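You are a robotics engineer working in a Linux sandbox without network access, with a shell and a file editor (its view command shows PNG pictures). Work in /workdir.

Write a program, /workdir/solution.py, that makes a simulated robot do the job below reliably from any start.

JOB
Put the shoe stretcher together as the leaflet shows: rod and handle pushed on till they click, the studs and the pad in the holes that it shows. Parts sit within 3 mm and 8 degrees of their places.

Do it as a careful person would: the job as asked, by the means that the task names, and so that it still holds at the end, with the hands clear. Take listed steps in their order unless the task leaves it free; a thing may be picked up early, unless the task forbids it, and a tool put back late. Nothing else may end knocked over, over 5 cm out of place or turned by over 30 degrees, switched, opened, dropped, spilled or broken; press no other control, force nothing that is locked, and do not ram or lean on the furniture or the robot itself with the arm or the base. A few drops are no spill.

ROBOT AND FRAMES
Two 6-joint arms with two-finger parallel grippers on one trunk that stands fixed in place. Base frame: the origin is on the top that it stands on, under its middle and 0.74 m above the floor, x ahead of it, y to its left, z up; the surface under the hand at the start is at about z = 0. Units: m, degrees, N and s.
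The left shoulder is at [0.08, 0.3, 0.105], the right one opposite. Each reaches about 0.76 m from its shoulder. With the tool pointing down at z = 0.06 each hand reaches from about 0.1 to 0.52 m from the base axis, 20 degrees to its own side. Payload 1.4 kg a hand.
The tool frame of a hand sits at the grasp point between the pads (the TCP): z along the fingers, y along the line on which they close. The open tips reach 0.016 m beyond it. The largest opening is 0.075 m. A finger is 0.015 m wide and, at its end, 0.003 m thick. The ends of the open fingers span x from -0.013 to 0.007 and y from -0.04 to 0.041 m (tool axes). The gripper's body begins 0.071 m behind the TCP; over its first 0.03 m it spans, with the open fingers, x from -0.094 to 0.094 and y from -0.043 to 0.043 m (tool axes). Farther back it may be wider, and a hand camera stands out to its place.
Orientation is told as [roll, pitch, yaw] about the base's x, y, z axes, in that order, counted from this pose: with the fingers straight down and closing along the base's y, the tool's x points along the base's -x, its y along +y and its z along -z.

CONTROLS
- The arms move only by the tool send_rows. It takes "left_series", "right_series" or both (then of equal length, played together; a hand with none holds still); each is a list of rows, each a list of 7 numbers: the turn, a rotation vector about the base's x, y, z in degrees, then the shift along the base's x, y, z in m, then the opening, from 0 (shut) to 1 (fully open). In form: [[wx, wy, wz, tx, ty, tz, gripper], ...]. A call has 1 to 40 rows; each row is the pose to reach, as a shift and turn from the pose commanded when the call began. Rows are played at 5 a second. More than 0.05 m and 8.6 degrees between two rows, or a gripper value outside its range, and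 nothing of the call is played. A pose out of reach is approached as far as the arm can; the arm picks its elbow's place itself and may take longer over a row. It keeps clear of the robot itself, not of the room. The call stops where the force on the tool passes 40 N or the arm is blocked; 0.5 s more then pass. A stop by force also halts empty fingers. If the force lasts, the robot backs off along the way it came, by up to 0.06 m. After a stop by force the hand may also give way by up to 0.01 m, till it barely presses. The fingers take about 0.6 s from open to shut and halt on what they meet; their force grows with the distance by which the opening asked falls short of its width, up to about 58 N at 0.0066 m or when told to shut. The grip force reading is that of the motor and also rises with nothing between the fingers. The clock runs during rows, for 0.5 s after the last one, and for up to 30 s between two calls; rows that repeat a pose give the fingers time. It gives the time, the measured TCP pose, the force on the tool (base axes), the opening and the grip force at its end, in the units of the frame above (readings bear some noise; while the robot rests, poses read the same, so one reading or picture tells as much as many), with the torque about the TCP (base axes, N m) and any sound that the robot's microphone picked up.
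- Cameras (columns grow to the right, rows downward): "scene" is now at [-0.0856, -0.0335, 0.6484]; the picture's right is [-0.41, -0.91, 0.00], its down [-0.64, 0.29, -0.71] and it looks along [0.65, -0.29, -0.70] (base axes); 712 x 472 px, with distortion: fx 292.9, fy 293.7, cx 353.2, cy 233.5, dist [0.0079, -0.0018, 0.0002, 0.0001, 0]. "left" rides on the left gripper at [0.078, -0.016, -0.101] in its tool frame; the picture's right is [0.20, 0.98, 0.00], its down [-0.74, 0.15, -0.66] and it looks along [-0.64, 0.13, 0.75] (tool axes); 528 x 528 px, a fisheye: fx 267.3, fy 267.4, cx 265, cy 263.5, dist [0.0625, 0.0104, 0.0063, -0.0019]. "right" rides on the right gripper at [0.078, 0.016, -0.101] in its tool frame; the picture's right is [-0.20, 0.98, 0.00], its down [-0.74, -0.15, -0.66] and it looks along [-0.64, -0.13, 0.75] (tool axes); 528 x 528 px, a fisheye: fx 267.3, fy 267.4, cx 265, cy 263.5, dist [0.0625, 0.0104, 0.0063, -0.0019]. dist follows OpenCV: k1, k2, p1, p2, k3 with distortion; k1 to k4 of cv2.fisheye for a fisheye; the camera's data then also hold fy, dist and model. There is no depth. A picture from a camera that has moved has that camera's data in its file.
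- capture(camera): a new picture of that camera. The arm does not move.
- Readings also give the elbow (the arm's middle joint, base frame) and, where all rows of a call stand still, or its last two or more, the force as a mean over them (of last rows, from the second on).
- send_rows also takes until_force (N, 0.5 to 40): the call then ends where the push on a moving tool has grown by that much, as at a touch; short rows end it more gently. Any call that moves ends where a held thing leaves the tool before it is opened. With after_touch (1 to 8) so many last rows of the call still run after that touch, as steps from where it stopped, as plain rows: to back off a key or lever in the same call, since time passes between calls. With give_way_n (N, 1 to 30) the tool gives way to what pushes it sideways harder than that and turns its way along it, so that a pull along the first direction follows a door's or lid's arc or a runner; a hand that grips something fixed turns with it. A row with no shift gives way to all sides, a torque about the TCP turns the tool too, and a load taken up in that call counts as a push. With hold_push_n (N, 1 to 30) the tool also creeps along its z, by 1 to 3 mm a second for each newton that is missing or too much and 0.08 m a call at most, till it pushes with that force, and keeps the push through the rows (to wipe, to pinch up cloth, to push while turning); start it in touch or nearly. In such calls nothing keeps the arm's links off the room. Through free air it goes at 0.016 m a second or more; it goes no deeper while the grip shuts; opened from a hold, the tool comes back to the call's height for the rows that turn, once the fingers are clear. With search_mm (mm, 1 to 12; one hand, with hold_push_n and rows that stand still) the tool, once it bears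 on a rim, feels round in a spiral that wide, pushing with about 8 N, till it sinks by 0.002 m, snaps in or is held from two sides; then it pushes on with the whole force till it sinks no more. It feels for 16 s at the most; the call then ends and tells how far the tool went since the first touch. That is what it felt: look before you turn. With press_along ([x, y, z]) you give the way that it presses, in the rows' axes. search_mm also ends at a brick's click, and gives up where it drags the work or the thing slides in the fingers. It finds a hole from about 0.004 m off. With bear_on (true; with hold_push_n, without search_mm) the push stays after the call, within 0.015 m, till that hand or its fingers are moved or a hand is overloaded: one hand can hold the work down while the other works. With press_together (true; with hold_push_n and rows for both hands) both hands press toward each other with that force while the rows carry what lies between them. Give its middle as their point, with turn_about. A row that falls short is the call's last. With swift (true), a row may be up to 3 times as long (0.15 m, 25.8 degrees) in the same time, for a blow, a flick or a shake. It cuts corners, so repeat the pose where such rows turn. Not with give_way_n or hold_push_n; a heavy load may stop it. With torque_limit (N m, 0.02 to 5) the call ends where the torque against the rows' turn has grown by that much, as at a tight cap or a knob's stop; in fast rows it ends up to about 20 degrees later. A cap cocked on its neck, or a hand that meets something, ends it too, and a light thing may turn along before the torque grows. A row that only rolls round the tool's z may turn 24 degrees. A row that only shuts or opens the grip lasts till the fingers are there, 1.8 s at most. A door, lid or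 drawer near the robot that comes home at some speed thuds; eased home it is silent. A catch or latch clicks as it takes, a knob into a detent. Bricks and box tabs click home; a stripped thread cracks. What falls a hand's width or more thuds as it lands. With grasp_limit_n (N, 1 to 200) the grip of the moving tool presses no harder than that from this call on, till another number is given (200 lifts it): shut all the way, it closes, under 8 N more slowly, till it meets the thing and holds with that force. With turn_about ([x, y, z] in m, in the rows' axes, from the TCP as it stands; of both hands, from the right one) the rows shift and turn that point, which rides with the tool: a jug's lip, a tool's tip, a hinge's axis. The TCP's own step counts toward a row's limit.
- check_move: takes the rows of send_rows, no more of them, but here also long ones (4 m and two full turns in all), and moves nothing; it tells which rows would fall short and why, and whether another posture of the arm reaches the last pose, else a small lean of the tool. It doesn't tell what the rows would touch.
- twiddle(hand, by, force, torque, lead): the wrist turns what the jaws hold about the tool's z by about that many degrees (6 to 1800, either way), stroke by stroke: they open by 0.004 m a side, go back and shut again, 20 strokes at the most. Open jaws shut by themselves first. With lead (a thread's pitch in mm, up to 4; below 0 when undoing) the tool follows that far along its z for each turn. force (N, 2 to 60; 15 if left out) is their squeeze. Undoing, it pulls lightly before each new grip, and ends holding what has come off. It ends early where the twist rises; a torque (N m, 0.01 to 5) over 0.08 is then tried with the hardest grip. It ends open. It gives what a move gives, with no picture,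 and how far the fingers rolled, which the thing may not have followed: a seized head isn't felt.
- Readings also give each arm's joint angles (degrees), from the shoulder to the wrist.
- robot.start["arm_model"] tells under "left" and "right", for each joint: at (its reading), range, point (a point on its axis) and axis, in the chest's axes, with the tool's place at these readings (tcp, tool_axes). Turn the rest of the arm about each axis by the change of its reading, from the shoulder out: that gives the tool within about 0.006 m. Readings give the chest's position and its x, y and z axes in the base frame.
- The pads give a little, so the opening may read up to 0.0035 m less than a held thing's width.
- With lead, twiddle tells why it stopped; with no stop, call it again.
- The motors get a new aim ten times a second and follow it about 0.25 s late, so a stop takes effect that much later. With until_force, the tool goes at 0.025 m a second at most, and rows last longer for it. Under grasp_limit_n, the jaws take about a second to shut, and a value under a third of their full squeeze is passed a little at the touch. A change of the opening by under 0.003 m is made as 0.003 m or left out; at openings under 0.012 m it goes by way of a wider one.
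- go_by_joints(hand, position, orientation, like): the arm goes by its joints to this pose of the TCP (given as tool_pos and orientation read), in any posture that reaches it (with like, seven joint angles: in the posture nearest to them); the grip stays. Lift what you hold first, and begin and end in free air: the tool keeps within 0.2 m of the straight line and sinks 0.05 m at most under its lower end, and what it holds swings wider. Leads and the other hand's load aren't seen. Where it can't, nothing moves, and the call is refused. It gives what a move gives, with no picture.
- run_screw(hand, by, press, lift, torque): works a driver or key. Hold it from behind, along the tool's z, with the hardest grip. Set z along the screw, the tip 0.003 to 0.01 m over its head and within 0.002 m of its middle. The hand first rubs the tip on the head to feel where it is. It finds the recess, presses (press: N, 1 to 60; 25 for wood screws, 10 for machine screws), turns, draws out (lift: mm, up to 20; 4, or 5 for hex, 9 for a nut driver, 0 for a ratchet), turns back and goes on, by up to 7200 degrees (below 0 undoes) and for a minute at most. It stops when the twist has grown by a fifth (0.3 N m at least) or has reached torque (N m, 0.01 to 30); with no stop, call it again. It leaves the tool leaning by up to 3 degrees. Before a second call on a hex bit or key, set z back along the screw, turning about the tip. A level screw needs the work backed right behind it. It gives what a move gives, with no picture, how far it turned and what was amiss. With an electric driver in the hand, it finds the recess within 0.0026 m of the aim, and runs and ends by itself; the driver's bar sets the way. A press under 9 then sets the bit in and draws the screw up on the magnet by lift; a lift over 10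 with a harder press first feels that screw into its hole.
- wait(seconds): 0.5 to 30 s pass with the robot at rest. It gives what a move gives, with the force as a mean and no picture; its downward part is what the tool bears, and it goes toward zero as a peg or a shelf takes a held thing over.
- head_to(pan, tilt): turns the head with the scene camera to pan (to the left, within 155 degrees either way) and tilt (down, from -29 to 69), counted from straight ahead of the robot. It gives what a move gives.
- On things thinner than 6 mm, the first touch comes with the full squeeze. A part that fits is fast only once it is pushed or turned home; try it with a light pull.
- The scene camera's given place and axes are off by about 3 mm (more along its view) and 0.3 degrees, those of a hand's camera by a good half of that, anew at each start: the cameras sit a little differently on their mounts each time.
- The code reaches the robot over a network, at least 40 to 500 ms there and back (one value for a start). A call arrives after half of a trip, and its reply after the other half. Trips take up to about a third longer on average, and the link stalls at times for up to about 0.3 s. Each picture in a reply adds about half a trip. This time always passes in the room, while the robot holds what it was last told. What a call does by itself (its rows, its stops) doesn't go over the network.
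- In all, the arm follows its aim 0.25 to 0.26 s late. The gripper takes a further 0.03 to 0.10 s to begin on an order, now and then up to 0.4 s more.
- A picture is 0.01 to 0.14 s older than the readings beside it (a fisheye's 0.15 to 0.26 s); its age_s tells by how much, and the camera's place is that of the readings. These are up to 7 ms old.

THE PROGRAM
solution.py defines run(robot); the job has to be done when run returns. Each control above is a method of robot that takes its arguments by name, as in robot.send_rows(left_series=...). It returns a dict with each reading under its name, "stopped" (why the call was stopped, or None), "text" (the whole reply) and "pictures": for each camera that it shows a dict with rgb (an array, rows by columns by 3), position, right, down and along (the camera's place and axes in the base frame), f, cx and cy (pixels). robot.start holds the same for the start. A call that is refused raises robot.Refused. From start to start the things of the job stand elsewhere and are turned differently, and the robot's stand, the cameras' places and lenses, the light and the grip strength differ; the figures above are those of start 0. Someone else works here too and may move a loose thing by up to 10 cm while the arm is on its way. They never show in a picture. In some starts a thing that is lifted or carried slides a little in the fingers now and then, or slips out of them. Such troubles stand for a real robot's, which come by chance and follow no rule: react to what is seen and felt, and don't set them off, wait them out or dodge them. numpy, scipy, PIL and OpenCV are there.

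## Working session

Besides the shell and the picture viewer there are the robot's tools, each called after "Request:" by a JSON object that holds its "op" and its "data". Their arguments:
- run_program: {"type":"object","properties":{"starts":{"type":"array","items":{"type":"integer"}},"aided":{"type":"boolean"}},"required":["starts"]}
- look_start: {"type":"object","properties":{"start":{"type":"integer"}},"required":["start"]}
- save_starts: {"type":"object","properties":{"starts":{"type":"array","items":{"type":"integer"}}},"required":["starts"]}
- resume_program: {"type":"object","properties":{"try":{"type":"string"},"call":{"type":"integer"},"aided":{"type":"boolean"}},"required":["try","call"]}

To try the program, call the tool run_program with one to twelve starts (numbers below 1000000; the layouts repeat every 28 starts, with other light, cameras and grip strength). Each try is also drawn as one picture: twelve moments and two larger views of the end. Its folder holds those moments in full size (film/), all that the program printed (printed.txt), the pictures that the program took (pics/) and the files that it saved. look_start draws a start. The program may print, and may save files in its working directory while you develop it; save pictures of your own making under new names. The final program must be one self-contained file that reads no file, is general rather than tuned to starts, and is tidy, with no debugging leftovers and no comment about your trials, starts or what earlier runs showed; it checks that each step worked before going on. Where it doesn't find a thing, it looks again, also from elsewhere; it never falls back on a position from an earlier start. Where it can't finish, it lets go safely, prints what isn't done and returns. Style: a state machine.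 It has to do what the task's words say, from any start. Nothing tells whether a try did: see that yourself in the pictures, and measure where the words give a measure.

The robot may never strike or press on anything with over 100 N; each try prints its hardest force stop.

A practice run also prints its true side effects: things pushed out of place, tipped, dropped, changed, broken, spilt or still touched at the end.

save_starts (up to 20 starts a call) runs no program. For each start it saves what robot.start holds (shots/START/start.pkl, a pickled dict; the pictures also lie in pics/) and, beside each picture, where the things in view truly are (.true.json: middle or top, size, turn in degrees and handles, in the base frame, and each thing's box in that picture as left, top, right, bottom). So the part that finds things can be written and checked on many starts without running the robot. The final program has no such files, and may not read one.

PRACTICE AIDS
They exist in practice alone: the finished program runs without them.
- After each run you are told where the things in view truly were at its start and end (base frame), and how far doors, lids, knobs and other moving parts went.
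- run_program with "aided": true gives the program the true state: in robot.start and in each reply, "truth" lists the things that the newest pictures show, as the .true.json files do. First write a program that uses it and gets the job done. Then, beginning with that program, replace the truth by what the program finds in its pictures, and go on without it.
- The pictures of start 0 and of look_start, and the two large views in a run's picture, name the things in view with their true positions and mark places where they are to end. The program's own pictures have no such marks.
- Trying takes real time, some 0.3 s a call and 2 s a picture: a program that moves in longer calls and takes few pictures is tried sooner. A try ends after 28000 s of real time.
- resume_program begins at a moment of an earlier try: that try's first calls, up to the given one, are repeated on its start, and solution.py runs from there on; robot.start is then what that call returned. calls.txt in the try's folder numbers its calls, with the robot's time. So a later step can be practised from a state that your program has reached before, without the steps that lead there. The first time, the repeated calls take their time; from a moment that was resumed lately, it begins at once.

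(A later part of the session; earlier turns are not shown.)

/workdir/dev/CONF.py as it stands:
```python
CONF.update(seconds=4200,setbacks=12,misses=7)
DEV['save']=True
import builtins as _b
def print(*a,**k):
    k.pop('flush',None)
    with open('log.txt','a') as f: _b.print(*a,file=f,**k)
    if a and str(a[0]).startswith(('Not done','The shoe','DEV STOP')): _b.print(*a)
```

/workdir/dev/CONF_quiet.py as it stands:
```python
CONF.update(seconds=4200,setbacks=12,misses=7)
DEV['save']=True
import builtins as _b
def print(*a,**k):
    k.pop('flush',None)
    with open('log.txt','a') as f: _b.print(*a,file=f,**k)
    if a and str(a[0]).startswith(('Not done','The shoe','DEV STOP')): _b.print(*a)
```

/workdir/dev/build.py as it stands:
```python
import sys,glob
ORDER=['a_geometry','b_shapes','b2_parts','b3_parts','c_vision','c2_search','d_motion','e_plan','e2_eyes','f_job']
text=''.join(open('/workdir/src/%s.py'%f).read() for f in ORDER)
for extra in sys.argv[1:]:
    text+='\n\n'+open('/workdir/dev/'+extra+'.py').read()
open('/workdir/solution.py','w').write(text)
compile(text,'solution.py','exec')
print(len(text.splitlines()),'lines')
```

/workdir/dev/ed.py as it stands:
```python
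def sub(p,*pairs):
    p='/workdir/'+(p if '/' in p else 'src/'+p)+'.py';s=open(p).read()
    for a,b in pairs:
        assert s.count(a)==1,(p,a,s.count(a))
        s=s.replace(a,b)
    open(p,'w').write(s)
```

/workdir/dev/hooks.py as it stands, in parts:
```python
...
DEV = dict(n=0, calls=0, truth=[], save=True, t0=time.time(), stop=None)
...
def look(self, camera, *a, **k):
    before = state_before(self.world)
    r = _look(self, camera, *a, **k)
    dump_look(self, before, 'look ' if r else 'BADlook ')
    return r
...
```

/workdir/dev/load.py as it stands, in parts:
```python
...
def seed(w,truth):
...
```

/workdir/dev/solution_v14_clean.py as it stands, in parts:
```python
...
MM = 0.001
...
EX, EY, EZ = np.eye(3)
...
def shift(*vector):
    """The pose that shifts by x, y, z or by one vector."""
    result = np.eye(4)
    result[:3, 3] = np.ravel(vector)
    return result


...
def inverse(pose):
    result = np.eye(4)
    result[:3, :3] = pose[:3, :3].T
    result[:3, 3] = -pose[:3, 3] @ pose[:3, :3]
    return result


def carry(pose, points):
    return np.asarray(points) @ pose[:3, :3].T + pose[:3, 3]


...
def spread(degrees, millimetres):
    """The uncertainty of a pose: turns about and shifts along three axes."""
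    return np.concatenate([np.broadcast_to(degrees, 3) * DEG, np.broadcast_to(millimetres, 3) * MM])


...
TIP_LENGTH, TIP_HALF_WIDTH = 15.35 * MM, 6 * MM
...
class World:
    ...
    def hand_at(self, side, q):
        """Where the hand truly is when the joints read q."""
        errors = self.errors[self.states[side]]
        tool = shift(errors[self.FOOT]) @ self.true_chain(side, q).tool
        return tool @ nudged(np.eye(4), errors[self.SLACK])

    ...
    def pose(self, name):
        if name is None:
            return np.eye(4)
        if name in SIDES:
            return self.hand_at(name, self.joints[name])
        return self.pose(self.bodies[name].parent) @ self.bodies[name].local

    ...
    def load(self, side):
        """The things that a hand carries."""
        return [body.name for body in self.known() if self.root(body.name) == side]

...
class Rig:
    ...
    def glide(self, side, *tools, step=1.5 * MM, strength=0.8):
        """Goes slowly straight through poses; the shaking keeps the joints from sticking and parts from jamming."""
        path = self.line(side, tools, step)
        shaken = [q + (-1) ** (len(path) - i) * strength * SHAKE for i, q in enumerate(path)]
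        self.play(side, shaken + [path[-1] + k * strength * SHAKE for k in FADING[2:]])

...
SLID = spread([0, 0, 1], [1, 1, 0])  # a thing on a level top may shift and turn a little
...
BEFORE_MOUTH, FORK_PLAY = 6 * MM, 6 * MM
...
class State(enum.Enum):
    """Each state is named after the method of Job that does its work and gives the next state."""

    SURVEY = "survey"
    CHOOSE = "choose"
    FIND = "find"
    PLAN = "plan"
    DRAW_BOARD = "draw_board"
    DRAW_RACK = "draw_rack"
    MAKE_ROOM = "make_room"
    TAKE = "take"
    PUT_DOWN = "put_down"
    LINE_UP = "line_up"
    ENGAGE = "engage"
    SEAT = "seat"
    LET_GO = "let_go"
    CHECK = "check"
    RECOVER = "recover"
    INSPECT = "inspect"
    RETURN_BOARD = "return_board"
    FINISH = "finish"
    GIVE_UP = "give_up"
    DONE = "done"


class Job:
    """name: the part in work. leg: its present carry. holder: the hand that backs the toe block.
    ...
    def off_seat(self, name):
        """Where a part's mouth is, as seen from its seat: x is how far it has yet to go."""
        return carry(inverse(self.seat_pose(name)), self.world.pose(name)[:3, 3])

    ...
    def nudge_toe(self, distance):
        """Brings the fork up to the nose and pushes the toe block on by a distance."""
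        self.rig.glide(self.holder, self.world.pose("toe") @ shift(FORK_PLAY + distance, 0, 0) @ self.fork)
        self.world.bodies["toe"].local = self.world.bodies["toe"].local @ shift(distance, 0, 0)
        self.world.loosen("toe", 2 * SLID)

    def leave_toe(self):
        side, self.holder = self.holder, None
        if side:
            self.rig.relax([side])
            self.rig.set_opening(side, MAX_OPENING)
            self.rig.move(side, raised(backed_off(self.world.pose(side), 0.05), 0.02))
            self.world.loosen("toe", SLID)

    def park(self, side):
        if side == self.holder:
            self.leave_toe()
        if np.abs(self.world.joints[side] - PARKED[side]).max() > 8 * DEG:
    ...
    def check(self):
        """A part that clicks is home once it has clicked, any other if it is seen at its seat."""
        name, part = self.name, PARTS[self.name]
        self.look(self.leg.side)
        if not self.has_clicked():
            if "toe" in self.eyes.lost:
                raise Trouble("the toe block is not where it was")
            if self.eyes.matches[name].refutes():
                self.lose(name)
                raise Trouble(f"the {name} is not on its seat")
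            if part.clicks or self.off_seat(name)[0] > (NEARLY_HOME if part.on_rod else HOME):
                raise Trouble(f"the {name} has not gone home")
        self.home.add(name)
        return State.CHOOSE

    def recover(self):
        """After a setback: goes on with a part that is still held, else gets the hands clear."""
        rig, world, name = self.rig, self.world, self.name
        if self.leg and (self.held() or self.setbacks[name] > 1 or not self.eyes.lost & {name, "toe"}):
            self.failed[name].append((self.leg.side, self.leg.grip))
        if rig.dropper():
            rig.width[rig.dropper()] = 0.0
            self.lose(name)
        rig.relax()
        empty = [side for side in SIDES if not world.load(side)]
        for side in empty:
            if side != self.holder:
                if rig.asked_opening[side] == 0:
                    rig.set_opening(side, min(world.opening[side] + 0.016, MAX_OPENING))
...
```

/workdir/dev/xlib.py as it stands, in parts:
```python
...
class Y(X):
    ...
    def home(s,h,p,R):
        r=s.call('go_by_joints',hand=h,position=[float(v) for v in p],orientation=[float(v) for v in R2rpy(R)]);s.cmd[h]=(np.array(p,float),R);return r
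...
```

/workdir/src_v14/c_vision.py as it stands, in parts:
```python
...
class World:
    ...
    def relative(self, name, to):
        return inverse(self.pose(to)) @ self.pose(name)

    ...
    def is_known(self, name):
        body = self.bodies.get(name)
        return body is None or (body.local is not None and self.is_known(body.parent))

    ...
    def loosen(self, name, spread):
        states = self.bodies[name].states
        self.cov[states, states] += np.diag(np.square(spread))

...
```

View /workdir/v/a.png

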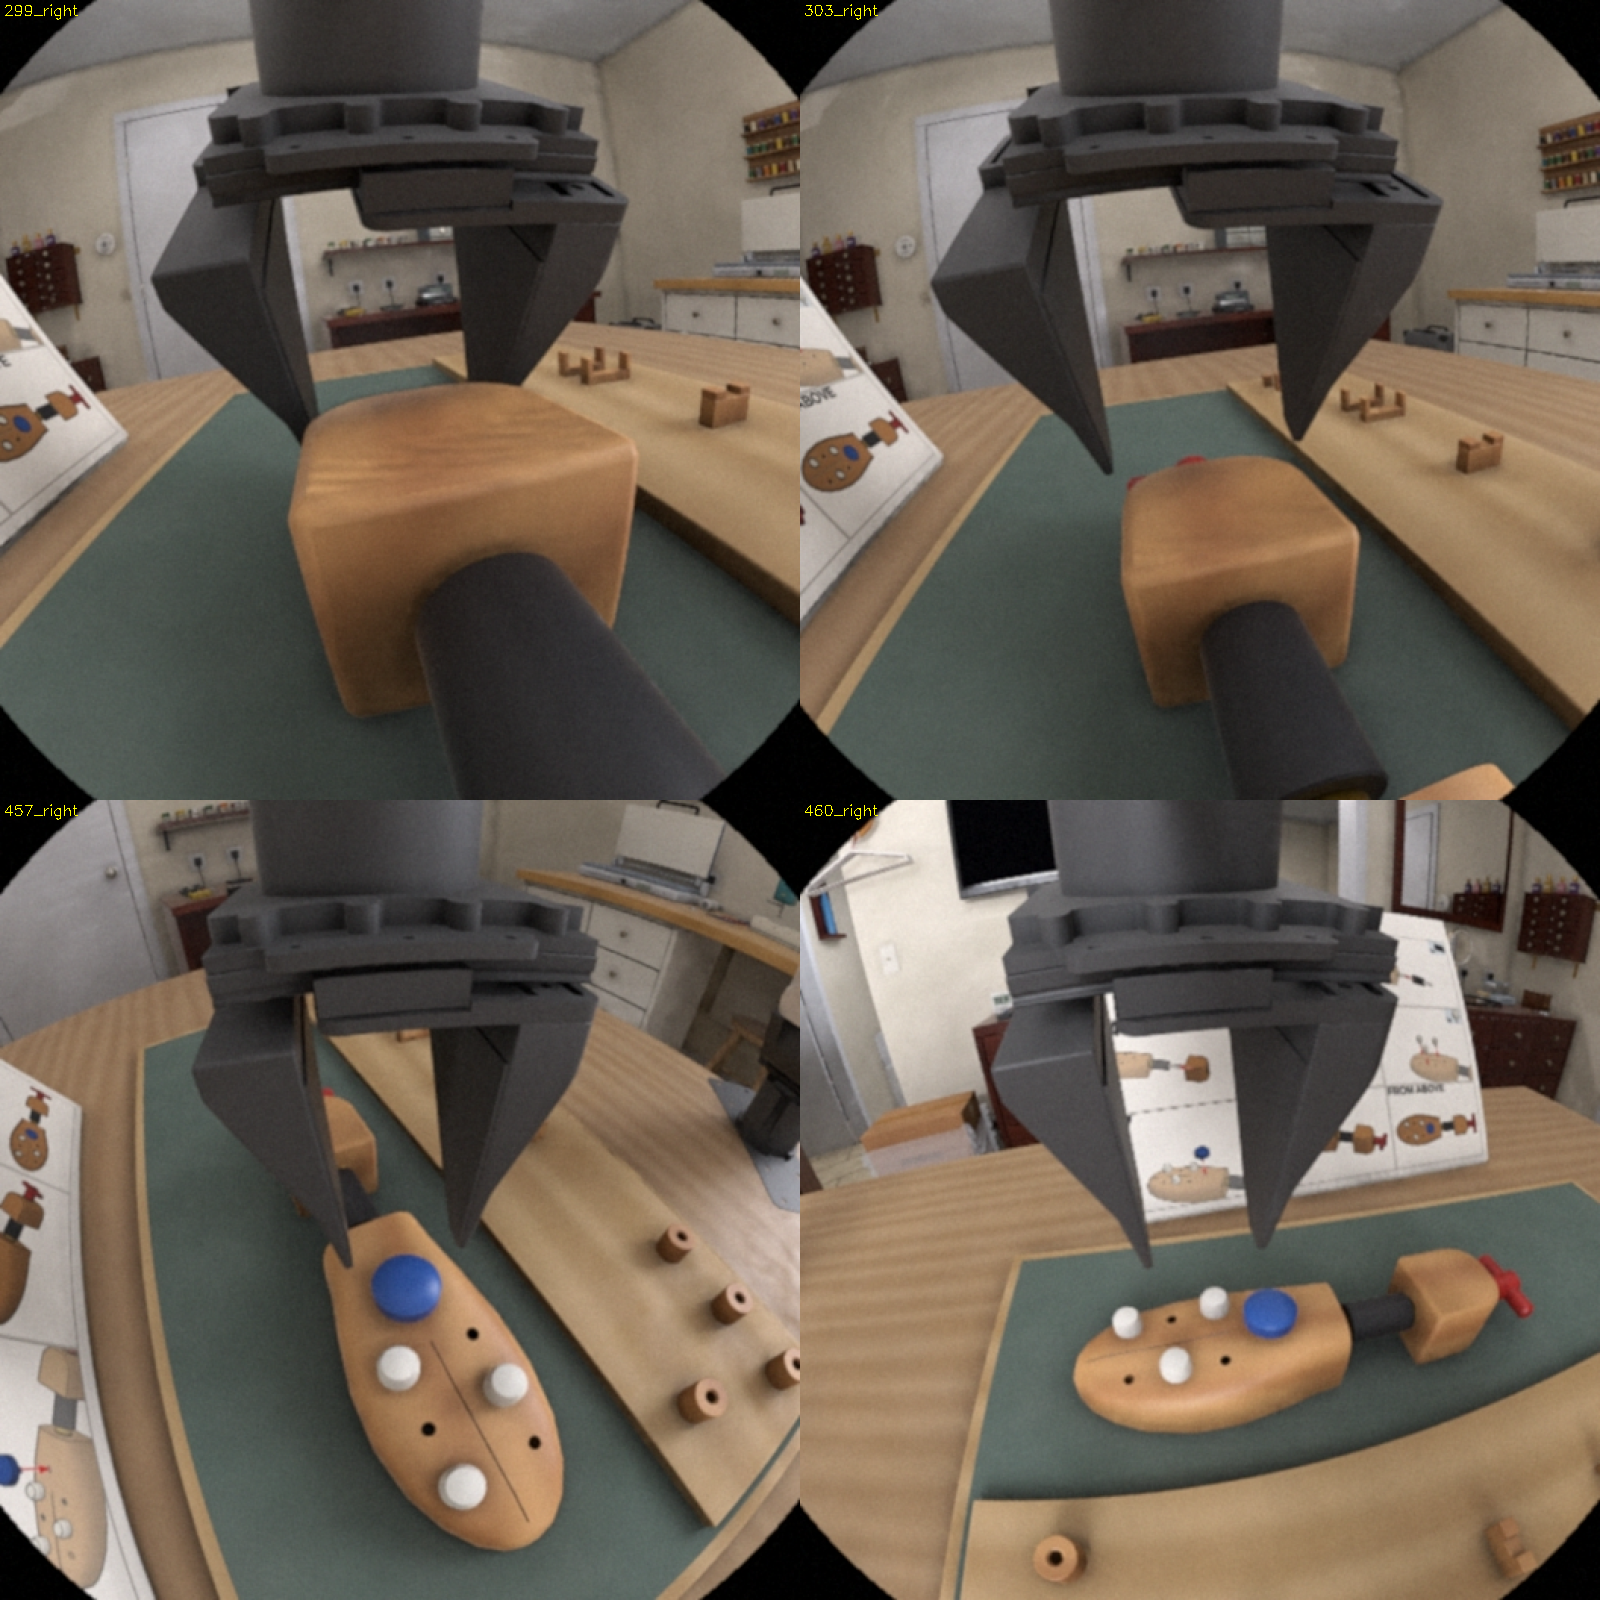

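```bash
cd /workdir && cat dev/common.py; ls -d runs/05[0-5]* | tr '\n' ' '; ls runs/055_start168880 | head -30 | tr '\n' ' '
```

```text
import json,pickle,numpy as np,cv2
def project(cam,P):
    P=np.asarray(P,float).reshape(-1,3)-np.asarray(cam['position'])
    x=P@np.asarray(cam['right']);y=P@np.asarray(cam['down']);z=P@np.asarray(cam['along'])
    k=cam['dist']
    if cam['model']=='fisheye':
        r=np.hypot(x,y);th=np.arctan2(r,z);t2=th*th
        td=th*(1+t2*(k[0]+t2*(k[1]+t2*(k[2]+t2*k[3]))))
        s=td/np.maximum(r,1e-12);a=x*s;b=y*s
    else:
        a=x/z;b=y/z;r2=a*a+b*b;d=1+r2*(k[0]+r2*(k[1]+r2*k[4]))
        a,b=a*d+2*k[2]*a*b+k[3]*(r2+2*a*a),b*d+k[2]*(r2+2*b*b)+2*k[3]*a*b
    return np.c_[cam['f']*a+cam['cx'],cam['fy']*b+cam['cy']]
def warp(cam,img,O,U,V,ur,vr,res):
    u=np.arange(ur[0],ur[1],res);v=np.arange(vr[0],vr[1],res)
    uu,vv=np.meshgrid(u,v)
    P=np.asarray(O)+uu[...,None]*np.asarray(U)+vv[...,None]*np.asarray(V)
    px=project(cam,P).reshape(len(v),len(u),2).astype(np.float32)
    return cv2.remap(img,px[...,0],px[...,1],cv2.INTER_CUBIC)
def load(s):
    d=pickle.load(open(f'shots/{s}/start.pkl','rb'))
    t=json.load(open(f'shots/{s}/pics/000_scene.true.json'))['things']
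    return d,t
def get(t,n): 
    r=[x for x in t if n in x['name']]
    return r[0] if r else None
def pk(f): return pickle.load(open(f,'rb'))
def bgr(c): return np.ascontiguousarray(c['rgb'][...,::-1])
def mont(ims,n,f='v/a.png'):
    h=max(i.shape[0] for i in ims);w=max(i.shape[1] for i in ims)
    ims=[cv2.copyMakeBorder(i if i.ndim==3 else cv2.cvtColor(i,cv2.COLOR_GRAY2BGR),0,h-i.shape[0],0,w-i.shape[1],cv2.BORDER_CONSTANT) for i in ims]
    while len(ims)%n: ims.append(np.zeros_like(ims[0]))
    cv2.imwrite(f,np.vstack([np.hstack(ims[i:i+n]) for i in range(0,len(ims),n)]))
def lab(im,t):
    im=np.ascontiguousarray(im);cv2.putText(im,str(t),(3,15),0,.5,(0,255,255),1);return im
def crop(im,x0,y0,x1,y1,k=3):
    return cv2.resize(im[y0:y1,x0:x1],None,fx=k,fy=k,interpolation=cv2.INTER_CUBIC)


def rundir(spec):
    import glob
    r,_,s=str(spec).partition('/')
    return glob.glob('/workdir/runs/%03d_start%s'%(int(r),s or '*'))[0]
runs/050_start343888 runs/051_start343888 runs/052_start71033 runs/053_start128047 runs/053_start224532 runs/053_start349349 runs/053_start406516 runs/053_start501309 runs/053_start569099 runs/053_start792342 runs/053_start835303 runs/053_start868200 runs/053_start879640 runs/053_start911241 runs/053_start917685 runs/055_start132740 runs/055_start150525 runs/055_start168880 runs/055_start352611 runs/055_start436041 runs/055_start575280 runs/055_start642991 runs/055_start678824 runs/055_start707608 runs/055_start818943 runs/055_start890628 runs/055_start944913 calls.txt ck000_SURVEY.pkl ck012_CHOOSE.pkl ck012_FIND.pkl ck016_CHOOSE.pkl ck016_DRAW_BOARD.pkl ck048_CHOOSE.pkl ck048_MAKE_ROOM.pkl ck048_PLAN.pkl ck065_TAKE.pkl ck080_LINE_UP.pkl ck080_MAKE_ROOM.pkl ck085_LINE_UP.pkl ck085_MAKE_ROOM.pkl ck085_PLAN.pkl ck090_ENGAGE.pkl ck092_SEAT.pkl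 ck110_LET_GO.pkl ck112_CHECK.pkl ck113_CHOOSE.pkl ck113_MAKE_ROOM.pkl ck113_PLAN.pkl ck117_TAKE.pkl ck133_MAKE_ROOM.pkl ck133_PLAN.pkl ck133_PUT_DOWN.pkl ck141_CHOOSE.pkl ck141_MAKE_ROOM.pkl ck141_PLAN.pkl ck156_TAKE.pkl 
```

```bash
cd /workdir && cat dev/replay.py | head -50; cat > dev/t110.py <<'E'
import sys,glob,pickle,re,numpy as np,types
sys.path.insert(0,'/workdir/dev')
class U(pickle.Unpickler):
    def find_class(s,m,n):
        try: return super().find_class(m,n)
        except Exception: return type(n,(),{})
for d in sorted(glob.glob('/workdir/runs/0[45]*_start*')):
    fs=sorted(glob.glob(d+'/p[0-9][0-9][0-9].pkl'))
    if not fs: continue
    row=[];last=None
    for f in fs:
        p=U(open(f,'rb')).load()
        if p['name'] not in ('handle','stud1','stud2','stud3','pad','toe'): continue
        t={k:next((x for x in p['reply'].get('truth',[]) if k in x['name']),None) for k in ('toe block','heel block','handle','spacer')}
        if not(t['toe block'] and t['heel block']): continue
        v=np.linalg.norm(np.array(t['heel block']['centre'][:2])-t['toe block']['centre'][:2])*1e3-149.2
        if p['name']!=last: row.append('|'+p['name']); last=p['name']; prev=None
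        if prev is None or abs(v-prev)>.05: row.append('%.1f'%v)
        prev=v
    print(d.split('/')[-1],' '.join(row))
E
python3 dev/t110.py
```

```text
exec(open('/workdir/dev/load.py').read())
class FakeRig(Rig):
    def __init__(s,run,start):
        class R: pass
        r=R(); r.start=pk('/workdir/shots/%d/start.pkl'%start); Rig.__init__(s,r); s.dir=rundir('%s/%d'%(run,start))
    def cue(s,n,opening=0.075):
        f=glob.glob(s.dir+'/pics/%03d_*.png'%n)[0]; cam=f.split('_')[-1][:-4]
        d=json.load(open(f[:-3]+'json')); d['rgb']=cv2.imread(f)[...,::-1]; s.data=d; w=s.world
        if cam in SIDES:
            q=solve_joints(cam,Picture(cam,d).given_pose@inverse(w.mount[cam]))
            if np.isnan(q).any(): return None
            w.loosen_arm(cam,math.exp(-np.abs(q-w.joints[cam]).max()/(25*DEG)-0.01)); w.joints[cam]=q; w.joints[OTHER[cam]]=PARKED[OTHER[cam]]
            w.opening[cam]=opening; s.asked_opening[cam]=0
        return cam
    def capture(s,camera):
        p=Picture(camera,s.data)
        if s.world.is_known('board'): s.world.balance(p)
        return p
041_start31857 |handle 0.7 1.4 0.7 2.1 0.0 |stud1 0.0 |stud2 0.0 |stud3 0.0 |pad 0.0 |toe 0.0
041_start61019 |handle 0.4 0.6 |stud1 0.6 0.4 |stud2 0.4 |stud3 0.4 |pad 0.4 |toe 0.4
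041_start62001 |handle 0.6 2.0 1.8 -0.2 |stud1 -0.2 0.4 |stud2 0.4 0.6 |stud3 0.6 1.2 |pad 1.2 |toe 1.2
041_start63004 |handle -0.1 1.0 2.0 0.9 |stud1 0.9 |stud2 0.9 |stud3 0.9 |pad 0.9 |toe 0.9 2.0
041_start64006 
041_start65015 |handle -0.2 0.9 1.0 0.0 |stud1 0.0 |stud2 0.0 0.1 |stud3 0.1 1.1 0.1 |pad 0.1 1.1 |toe 1.1
041_start66008 |handle 1.0 1.1 2.1 3.1 3.2 0.0 1.0 |stud1 -0.0 |stud2 -0.0 |stud3 -0.0 |pad -0.0 |toe -0.0 1.0
041_start67024 |handle 0.1 1.1 1.2 0.2 |stud1 0.2 |stud2 0.2 0.3 |stud3 0.3 |pad 0.3 |toe 0.3
043_start64006 |handle 0.1 0.8 2.3 0.1 |stud1 0.1 |stud2 0.1 0.9 |stud3 0.9 |pad 0.9 |toe 0.9
043_start70014 |handle 0.8 0.9 1.1 0.1 |stud1 0.1 |stud2 0.1 |stud3 0.1 |pad 0.1 |toe 0.1 0.6
043_start71033 |handle -0.2 0.8 1.8 0.8 |stud1 0.8 |stud2 0.8 |stud3 0.8 |pad 0.8 |toe 0.8
043_start72019 |handle 0.8 -0.2 0.8 1.8 0.8 |stud1 0.8 |stud2 0.8 |stud3 0.8 |pad 0.8 |toe 0.8
043_start73013 |handle -0.2 0.8 1.8 0.8 |stud1 0.8 |stud2 0.8 |stud3 0.8 |pad 0.8 |toe 0.8
043_start74028 |handle -0.1 0.9 |stud1 1.0 |stud2 1.0 |stud3 1.0 |pad 1.0 |toe 1.0
043_start75012 |handle 0.8 2.3 0.8 |stud1 0.8 |stud2 0.8 0.1 |stud3 0.1 |pad 0.1 |toe 0.1
043_start76005 |handle 1.0 0.4 -0.4 0.4 1.0 2.4 0.4 |stud1 0.4 |stud2 0.4 1.8 |stud3 1.8 |pad 1.8 |toe 1.8
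046_start229200 |handle 1.8 0.9 2.9 1.9 0.9 |stud1 -0.1 0.1 |stud2 0.1 0.0 |stud3 0.0 |pad 0.0 |toe 0.0
046_start279577 |handle 1.9 0.9 1.9 2.9 1.8 0.8 |stud1 0.8 |stud2 0.8 |stud3 0.8 |pad 0.8 |toe 0.8
046_start65015 |handle 0.8 -0.2 |stud1 -0.2 0.8 |stud2 0.8 |stud3 0.8 |pad 0.8 |toe 0.8
046_start66008 |handle 0.8 -0.2 0.8 1.8 0.9 -0.1 |stud1 -0.1 |stud2 -0.1 0.9 |stud3 0.9 -0.1 |pad -0.1 |toe -0.1 0.8
046_start67024 |handle 0.8 2.8 0.8 |stud1 0.8 -0.2 |stud2 -0.2 |stud3 -0.2 |pad -0.2 0.8 |toe 0.8
046_start71033 |handle -0.0 0.9 1.9 0.9 |stud1 0.9 |stud2 0.9 |stud3 0.9 -0.1 |pad -0.1 0.9 |toe 0.9
050_start343888 |handle 1.1 1.0 1.1 2.1 1.2 1.1 |stud1 1.1 0.1 |stud2 0.1 1.1 |stud3 1.1 |pad 1.1 |toe 1.1
052_start71033 |handle 1.9 2.9 2.9 1.8 0.8
055_start132740 |handle 0.8 -0.2 0.8 1.8 0.8 |stud1 0.8 |stud2 0.8 |stud3 0.8 |pad 0.8 |toe 0.8
055_start150525 |handle 0.1 0.2 0.3 2.3 0.4 |stud1 0.4 |stud2 0.4 0.3 |stud3 0.3 0.4 |pad 0.4 0.3 |toe 0.3
055_start168880 |handle 5.0 6.0 4.0 2.1 |stud1 2.1 2.0 |stud2 2.0 |stud3 2.0 |pad 2.0 |toe 2.0 2.1
055_start352611 |handle 1.1 0.1 1.1 0.3 |stud1 0.3 |stud2 0.3 0.1 0.3 |stud3 0.3 |pad 0.3 |toe 0.3
055_start436041 |handle -0.1 0.9 1.8 0.8 |stud1 0.8 |stud2 0.8 |stud3 0.8 |pad 0.8 |toe 0.8
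055_start575280 |handle 0.8 -0.2 0.8 -0.2 |stud1 -0.2 |stud2 -0.2 |stud3 -0.2 |pad -0.2 |toe -0.2
055_start642991 |handle -0.2 0.8 |stud1 0.8 |stud2 0.8 -0.2 |stud3 -0.2 |pad -0.2 |toe -0.2
055_start678824 |handle -0.2 0.9 -0.2 0.8 |stud1 0.8 |stud2 0.8 |stud3 0.8 |pad 0.8 |toe 0.8
055_start707608 |handle 0.9 0.8 1.8 0.8 |stud1 0.8 |stud2 0.8 |stud3 0.8 |pad 0.8 |toe 0.8
055_start818943 |handle 1.1 1.2 2.2 0.3 |stud1 0.3 1.3 |stud2 1.3 |stud3 1.3 |pad 1.3 |toe 1.3
055_start890628 |handle 0.9 |stud1 0.8 |stud2 0.8 |stud3 0.8 |pad 0.8 |toe 0.8
055_start944913 |handle 1.0 -0.0 0.9 1.9 0.9 -0.1 |stud1 -0.1 |stud2 -0.1 0.9 |stud3 0.9 -0.1 0.9 -0.1 0.9 |pad 0.9 |toe 0.9
```

```bash
cd /workdir && python3 - <<'E'
exec(open('/workdir/dev/ed.py').read())
sub('f_job',
('''    CHECK = "check"
''','''    CHECK = "check"
    CLOSE_UP = "close_up"
'''),
('''        world.loosen("toe", SLID)
        if name == "handle" and self.holder:
            self.nudge_toe(4 * MM)  # the heel block lags on the mat, which closes the gaps on the rod
        return State.CHECK
''','''        world.loosen("toe", SLID)
        return State.CHECK
'''),
('''        self.home.add(name)
        return State.CHOOSE

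''','''        self.home.add(name)
        return State.CLOSE_UP if name == "handle" and self.holder else State.CHOOSE

    def close_up(self):
        """Closes the gaps on the rod: the fork pushes the toe block on until the heel block is seen to go along."""
        world = self.world
        first = world.relative("heel", "board")
        for distance in (5 * MM, 6 * MM, 8 * MM):
            self.nudge_toe(distance)
            world.loosen("heel", spread(0, 2 * EX))
            self.look(self.leg.side)
            if carry(inverse(first), world.relative("heel", "board")[:3, 3])[0] > 2 * MM:
                break
        return State.CHOOSE

'''))
E
grep -n "def loosen\b" -A14 src/c_vision.py; grep -n "def spread" -A6 src/*.py
cat >> dev/hooks.py <<'E'
_nudge = Job.nudge_toe
def nudge(self, distance):
    def show(tag):
        t = {k: next((x['centre'] for x in DEV['truth'] if k in x['name']), None) for k in ('toe block', 'heel block')}
        print('   nudge', tag, 'model heel', self.world.relative('heel', 'board')[:2, 3] / MM if self.world.is_known('heel') else '', 'truth', t)
    if distance: show('%.0f' % (distance / MM))
    _nudge(self, distance)
Job.nudge_toe = nudge
_close = Job.close_up
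def close_up(self):
    r = _close(self)
    t = {k: next((x['centre'] for x in DEV['truth'] if k in x['name']), None) for k in ('toe block', 'heel block')}
    print('   nudge end model heel', self.world.relative('heel', 'board')[:2, 3] / MM, 'off', self.off_seat('heel') / MM, 'truth', t)
    return r
Job.close_up = close_up
E
cp dev/CONF_quiet.py dev/CONF.py; echo "CONF['stop']=lambda j,s: s.name=='TAKE' and j.name=='stud1'" >> dev/CONF.py
ls runs/055_start168880/ck*LET_GO*; echo /workdir/runs/055_start168880/ck351_LET_GO.pkl > dev/RESUME; python3 dev/build.py hooks; sed -n 349,353p runs/055_start168880/calls.txt
```

```text
330:    def loosen(self, name, spread):
331-        states = self.bodies[name].states
332-        self.cov[states, states] += np.diag(np.square(spread))
333-
334-    def attach(self, name, parent):
335-        """Gives a body a new parent; it stays where it is."""
336-        body, change = self.bodies[name], np.eye(len(self.cov))
337-        change[body.states] = self._steps(name, parent)
338-        self.cov = change @ self.cov @ change.T
339-        body.parent, body.local = parent, self.relative(name, parent)
340-
341-    def constrain(self, name, reference, misfit):
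342-        """Tells the filter that misfit(pose relative to `reference`) is 0, give or take 1."""
343-        pose = self.relative(name, reference)
344-        value = np.asarray(misfit(pose))
src/a_geometry.py:103:def spread(degrees, millimetres):
src/a_geometry.py-104-    """The uncertainty of a pose: turns about and shifts along three axes."""
src/a_geometry.py-105-    return np.concatenate([np.broadcast_to(degrees, 3) * DEG, np.broadcast_to(millimetres, 3) * MM])
src/a_geometry.py-106-
src/a_geometry.py-107-
src/a_geometry.py-108-def heading(vector):
src/a_geometry.py-109-    return math.atan2(vector[1], vector[0])
runs/055_start168880/ck110_LET_GO.pkl
runs/055_start168880/ck192_LET_GO.pkl
runs/055_start168880/ck254_LET_GO.pkl
runs/055_start168880/ck351_LET_GO.pkl
runs/055_start168880/ck388_LET_GO.pkl
runs/055_start168880/ck418_LET_GO.pkl
runs/055_start168880/ck451_LET_GO.pkl
runs/055_start168880/ck479_LET_GO.pkl
2768 lines
349 964.8 s send_rows
350 966.5 s send_rows
351 966.9 s capture
352 969.5 s send_rows
353 972.3 s send_rows
```

Request:
{"op": "resume_program", "data": {"try": "055_start168880", "call": 351, "aided": true}}

```text
start 168880: the program ran to its end; ended at 1029 s after 18 calls; force stops 0; side effects: none; picture: runs/057_start168880/film.png
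truly, at the start (base frame, m): stretcher toe block middle [0.356, 0.09, 0.031], turned 171.0 degrees; length spacer middle [0.635, -0.049, 0.035], turned 0.0 degrees; stretcher heel block middle [0.735, 0.09, 0.032], turned 0.0 degrees; bunion stud middle [0.24, -0.07, 0.032], turned 0.0 degrees; bunion stud middle [0.288, -0.07, 0.032], turned 0.0 degrees; bunion stud middle [0.336, -0.07, 0.032], turned 0.0 degrees; instep pad middle [0.265, -0.01, 0.032], turned 0.0 degrees; stretcher rod middle [0.485, -0.049, 0.033], turned -90.0 degrees; stretcher handle middle [0.739, -0.025, 0.034], turned 174.0 degrees; shoe stretcher leaflet middle [0.544, 0.334, 0.133], turned 2.0 degrees; shoe stretcher project board middle [0.5, 0.05, 0.005], turned 0.0 degrees; parts rack middle [0.5, -0.04, 0.021], turned 0.0 degrees
truly, at the end (base frame, m): stretcher toe block middle [0.241, 0.092, 0.031], turned -178.0 degrees; length spacer middle [0.343, 0.096, 0.032], turned 2.0 degrees; stretcher heel block middle [0.39, 0.099, 0.032], turned 2.0 degrees; bunion stud middle [0.114, -0.071, 0.032], turned 1.0 degrees; bunion stud middle [0.162, -0.071, 0.032], turned 1.0 degrees; bunion stud middle [0.21, -0.071, 0.032], turned 1.0 degrees; instep pad middle [0.138, -0.011, 0.032], turned 0.0 degrees; stretcher rod middle [0.368, 0.097, 0.033], turned 93.0 degrees; stretcher handle middle [0.437, 0.1, 0.033], turned 99.0 degrees; shoe stretcher project board middle [0.398, 0.051, 0.005], turned 1.0 degrees; parts rack middle [0.373, -0.039, 0.021], turned 1.0 degrees; shoe stretcher leaflet middle [0.544, 0.334, 0.133], turned 2.0 degrees
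DEV STOP
```

```bash
cd /workdir && cut -c1-230 runs/057_start168880/log.txt
```

```text
LET_GO handle [call 351, 1218 s, clock 0]
CHECK handle [call 353, 1229 s, clock 972]
  look 116 [354] l spacer 0.32/13 handle 0.76/45 | handle err[-2. -3.7 0.6] toe err[-1.8 -0.9 -0. ] off[0.4 -0.2 0.5] tilt[-0.1 0.2] toe@[-84.9 45.2] 1.9 bias[0. 0.2 -0.5 -0.1 0. 0. ]
CLOSE_UP handle [call 354, 1231 s, clock 972]
   nudge 5 model heel [-33.8  46.8] truth {'toe block': [0.239, 0.09, 0.031], 'heel block': [0.39, 0.099, 0.032]}
   [355] send_rows !! stopped in row 4 (right hand): the held thing left the tool; the commanded pose is now the measured one
  look 117 [359] l handle 0.98/47 | handle err[1. -2.9 0.5] toe err[1.2 -1.9 -0. ] off[0.3 -0.3 0.4] tilt[-0.1 0.2] toe@[-81.8 45.3] 1.9 bias[0. 0.2 -0.5 -0.1 0. 0. ]
   nudge 6 model heel [-33.6  46.8] truth {'toe block': [0.239, 0.091, 0.031], 'heel block': [0.39, 0.099, 0.032]}
  look 118 [361] l handle 1.00/48 | handle err[1.1 -3.1 0.4] toe err[1.4 -1.6 -0. ] off[0.3 -0.3 0.4] tilt[-0.2 0.2] toe@[-80.7 45.4] 1.8 bias[0. 0.2 -0.5 -0.1 0. 0. ]
   nudge 8 model heel [-33.6  46.8] truth {'toe block': [0.24, 0.091, 0.031], 'heel block': [0.39, 0.099, 0.032]}
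  look 119 [363] l handle 1.00/49 | handle err[0.6 -3.4 0.4] toe err[0.8 -1.3 -0. ] off[0.3 -0.4 0.3] tilt[-0.2 0.1] toe@[-80.2 45.4] 1.6 bias[0. 0.2 -0.5 -0.1 0. 0. ]
   nudge end model heel [-33.3  46.8] off [0.9 0.  0.4] truth {'toe block': [0.241, 0.091, 0.031], 'heel block': [0.39, 0.099, 0.032]}
CHOOSE handle [call 363, 1270 s, clock 990]
PLAN stud1 [call 363, 1270 s, clock 990]
   plan cost 0.0
      left c 0.0 g 0.0 [3.7 0.  0. ] tilt 2 q [ -63   26   90   63   -1 -105] at [-189.7 -119.1] yaw 134
      left c 0.0 g 0.0 [3.7 0.  0. ] tilt 0 q [-50   4 116  60  -1 -19] at [-197.7   59.2] yaw 171
MAKE_ROOM stud1 [call 363, 1270 s, clock 990]
TAKE stud1 [call 369, 1312 s, clock 1028]
DEV STOP
```

```bash
cd /workdir && python3 - <<'E'
exec(open('/workdir/dev/ed.py').read())
sub('f_job',
('''        """Brings the fork up to the nose and pushes the toe block on by a distance."""
        self.rig.glide(self.holder, self.world.pose("toe") @ shift(FORK_PLAY + distance, 0, 0) @ self.fork)
        self.world.bodies["toe"].local = self.world.bodies["toe"].local @ shift(distance, 0, 0)
        self.world.loosen("toe", 2 * SLID)
''','''        """Brings the fork up to the nose and aims it on by a distance; the toe block yields some of that."""
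        self.rig.glide(self.holder, self.world.pose("toe") @ shift(FORK_PLAY + distance, 0, 0) @ self.fork)
        self.world.bodies["toe"].local = self.world.bodies["toe"].local @ shift(distance / 2, 0, 0)
        self.world.loosen("toe", 2 * SLID + spread(0, [1, 1, 0]) * distance / (4 * MM))
'''),
('''(5 * MM, 6 * MM, 8 * MM):''','''np.array([5, 9, 13, 17]) * MM:'''),
('''[:3, 3])[0] > 2 * MM:
                break
        return State.CHOOSE''','''[:3, 3])[0] > 1.5 * MM:
                break
        return State.CHOOSE'''))
s=open('dev/hooks.py').read()
s=s.replace('''    _nudge(self, distance)
''','''    a = self.world.pose(self.holder); T = self.world.pose('toe')
    _nudge(self, distance)
    b = self.world.pose(self.holder)
    if distance: print('   nudge fork went', (b - a)[:3, 3] @ T[:3, :3] / MM, 'lag', (self.world.hand_at(self.holder, self.rig.aim[self.holder]) - b)[:3, 3] @ T[:3, :3] / MM, 'F', np.array(DEV['reply'][self.holder + '_ft_force']) @ T[:3, :3], 'tipz', carry(b, TIP_LENGTH * EZ)[2].round(4))
''')
open('dev/hooks.py','w').write(s)
E
python3 dev/build.py hooks
```

```text
2771 lines
```

Request:
{"op": "resume_program", "data": {"try": "055_start168880", "call": 351, "aided": true}}

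```text
start 168880: the program ran to its end; ended at 1029 s after 18 calls; force stops 0; side effects: none; picture: runs/058_start168880/film.png
truly, at the start (base frame, m): stretcher toe block middle [0.356, 0.09, 0.031], turned 171.0 degrees; length spacer middle [0.635, -0.049, 0.035], turned 0.0 degrees; stretcher heel block middle [0.735, 0.09, 0.032], turned 0.0 degrees; bunion stud middle [0.24, -0.07, 0.032], turned 0.0 degrees; bunion stud middle [0.288, -0.07, 0.032], turned 0.0 degrees; bunion stud middle [0.336, -0.07, 0.032], turned 0.0 degrees; instep pad middle [0.265, -0.01, 0.032], turned 0.0 degrees; stretcher rod middle [0.485, -0.049, 0.033], turned -90.0 degrees; stretcher handle middle [0.739, -0.025, 0.034], turned 174.0 degrees; shoe stretcher leaflet middle [0.544, 0.334, 0.133], turned 2.0 degrees; shoe stretcher project board middle [0.5, 0.05, 0.005], turned 0.0 degrees; parts rack middle [0.5, -0.04, 0.021], turned 0.0 degrees
truly, at the end (base frame, m): stretcher toe block middle [0.246, 0.092, 0.031], turned -178.0 degrees; length spacer middle [0.348, 0.096, 0.032], turned 2.0 degrees; stretcher heel block middle [0.395, 0.099, 0.032], turned 2.0 degrees; bunion stud middle [0.114, -0.071, 0.032], turned 1.0 degrees; bunion stud middle [0.162, -0.071, 0.032], turned 1.0 degrees; bunion stud middle [0.21, -0.071, 0.032], turned 1.0 degrees; instep pad middle [0.138, -0.011, 0.032], turned 0.0 degrees; stretcher rod middle [0.373, 0.097, 0.033], turned 93.0 degrees; stretcher handle middle [0.442, 0.1, 0.033], turned 99.0 degrees; shoe stretcher project board middle [0.398, 0.051, 0.005], turned 1.0 degrees; parts rack middle [0.373, -0.039, 0.021], turned 1.0 degrees; shoe stretcher leaflet middle [0.544, 0.334, 0.133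], turned 2.0 degrees
DEV STOP
```

```bash
cd /workdir && cut -c1-200 runs/058_start168880/log.txt | head -24
```

```text
LET_GO handle [call 351, 1 s, clock 0]
CHECK handle [call 353, 12 s, clock 972]
  look 116 [354] l spacer 0.33/11 handle 0.75/48 | handle err[-2. -3.8 0.6] toe err[-1.8 -0.7 -0. ] off[0.4 -0.2 0.5] tilt[-0.1 0.2] toe@[-84.8 45.3] 1.8 bias[0. 0.2 -0.5 -0.1 0. 0. ]
CLOSE_UP handle [call 354, 13 s, clock 972]
   nudge 5 model heel [-33.7  46.8] truth {'toe block': [0.239, 0.09, 0.031], 'heel block': [0.39, 0.099, 0.032]}
   [355] send_rows !! stopped in row 5 (right hand): the held thing left the tool; the commanded pose is now the measured one
   nudge fork went [ 0.2  0.3 -0.1] lag [2.1 0.9 0.3] F [-0.7 -1.2 -1. ] tipz 0.0157
  look 117 [359] l handle 1.00/46 | handle err[0.5 -3. 0.4] toe err[0.7 -2.1 -0. ] off[0.3 -0.3 0.4] tilt[-0.2 0.2] toe@[-82.3 45.1] 1.9 bias[0. 0.2 -0.5 -0.1 0. 0. ]
   nudge 9 model heel [-34.1  46.7] truth {'toe block': [0.239, 0.091, 0.031], 'heel block': [0.39, 0.099, 0.032]}
   nudge fork went [2.6 0.1 0.2] lag [6.1 0.3 0. ] F [-1.1 -1.5 -0.7] tipz 0.0158
  look 118 [361] l handle 1.00/50 | handle err[0.4 -3.9 0.4] toe err[0.7 -1.8 -0. ] off[0.3 -0.3 0.4] tilt[-0.2 0.2] toe@[-80.3 45.4] 1.9 bias[0. 0.2 -0.5 -0.1 0. 0. ]
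   nudge 13 model heel [-33.3  46.9] truth {'toe block': [0.241, 0.091, 0.031], 'heel block': [0.391, 0.099, 0.032]}
   nudge fork went [ 4.7  0.4 -0.2] lag [7.4 0.2 0.2] F [-0.9 -1.7  1.1] tipz 0.0156
  look 119 [363] l handle 1.00/45 | handle err[0.2 -3.2 0.4] toe err[0.4 -1.7 -0. ] off[0.2 -0.3 0.3] tilt[-0.2 0.1] toe@[-75.6 45.9] 1.5 bias[0. 0.2 -0.5 -0.1 0. 0. ]
   nudge end model heel [-28.8  47.1] off [0.8 0.  0.4] truth {'toe block': [0.246, 0.092, 0.031], 'heel block': [0.395, 0.099, 0.032]}
CHOOSE handle [call 363, 55 s, clock 990]
PLAN stud1 [call 363, 55 s, clock 990]
   plan cost 0.0
      left c 0.0 g 0.0 [3.7 0.  0. ] tilt 2 q [ -63   26   90   63   -1 -105] at [-189.7 -119.1] yaw 134
      left c 0.0 g 0.0 [3.7 0.  0. ] tilt 0 q [-47   4 117  60  -1 -32] at [-193.    59.9] yaw -178
MAKE_ROOM stud1 [call 363, 55 s, clock 990]
TAKE stud1 [call 369, 96 s, clock 1029]
DEV STOP
```

```bash
cd /workdir && python3 - <<'E'
exec(open('/workdir/dev/ed.py').read())
sub('f_job',('np.array([5, 9, 13, 17]) * MM','np.array([7, 11, 15, 19]) * MM'))
import random,glob
used={int(d.split('start')[1]) for d in glob.glob('/workdir/runs/*_start*')}
random.seed(5901)
def mk(Ls): 
    r=[random.randrange(4000,35000)*28+L for L in Ls]; assert not set(r)&used; return r
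print(mk([1,23,9,3,17,4,7,20,27,5,13,16]))
print(mk([0,6,9,12,17,18,20,21,22,25,26,27]))
print(mk([1,2,3,4,7,8,10,11,14,19,23,24]))
E
rm -f dev/RESUME; cp dev/CONF_quiet.py dev/CONF.py; python3 dev/build.py hooks; cat dev/S2.sh; df -h /workdir | tail -1
```

```text
[230553, 835851, 327049, 639551, 331369, 436020, 445963, 420020, 366771, 499973, 555981, 286596]
[198128, 129282, 210905, 836736, 176221, 628226, 667148, 683389, 795026, 360413, 385922, 366575]
[747853, 467742, 936323, 825472, 118251, 962984, 163278, 174003, 323050, 594515, 171887, 662168]
2771 lines
#!/bin/bash
# S.sh run: troubles and outcome of each start
for d in $(printf "/workdir/runs/%03d_start*" $1); do echo "== $(basename $d)"; grep -nE 'TROUBLE|!!|followed|BADlook|search|Not done|put together|DEV STOP|Error|Traceback' $d/log.txt | grep -v 'heard: snap$' | sed -e 's/ bias\[.*//' -e 's/toe err\[[^]]*\]//' -e 's/ toe@.*//' | cut -c1-${2:-130} | head -${3:-14}; grep -E '^[A-Z_]+ ' $d/log.txt | awk '$1=="ENGAGE"{e[$2]++} $1=="PUT_DOWN"{p[$2]++} {last=$0} END{for(k in e) if(e[k]>1) printf "%s engages %d; ",k,e[k]; for(k in p) printf "%s staged %d; ",k,p[k]; print last}'; done
/dev/vda        252G   23G   59G  28% /
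```

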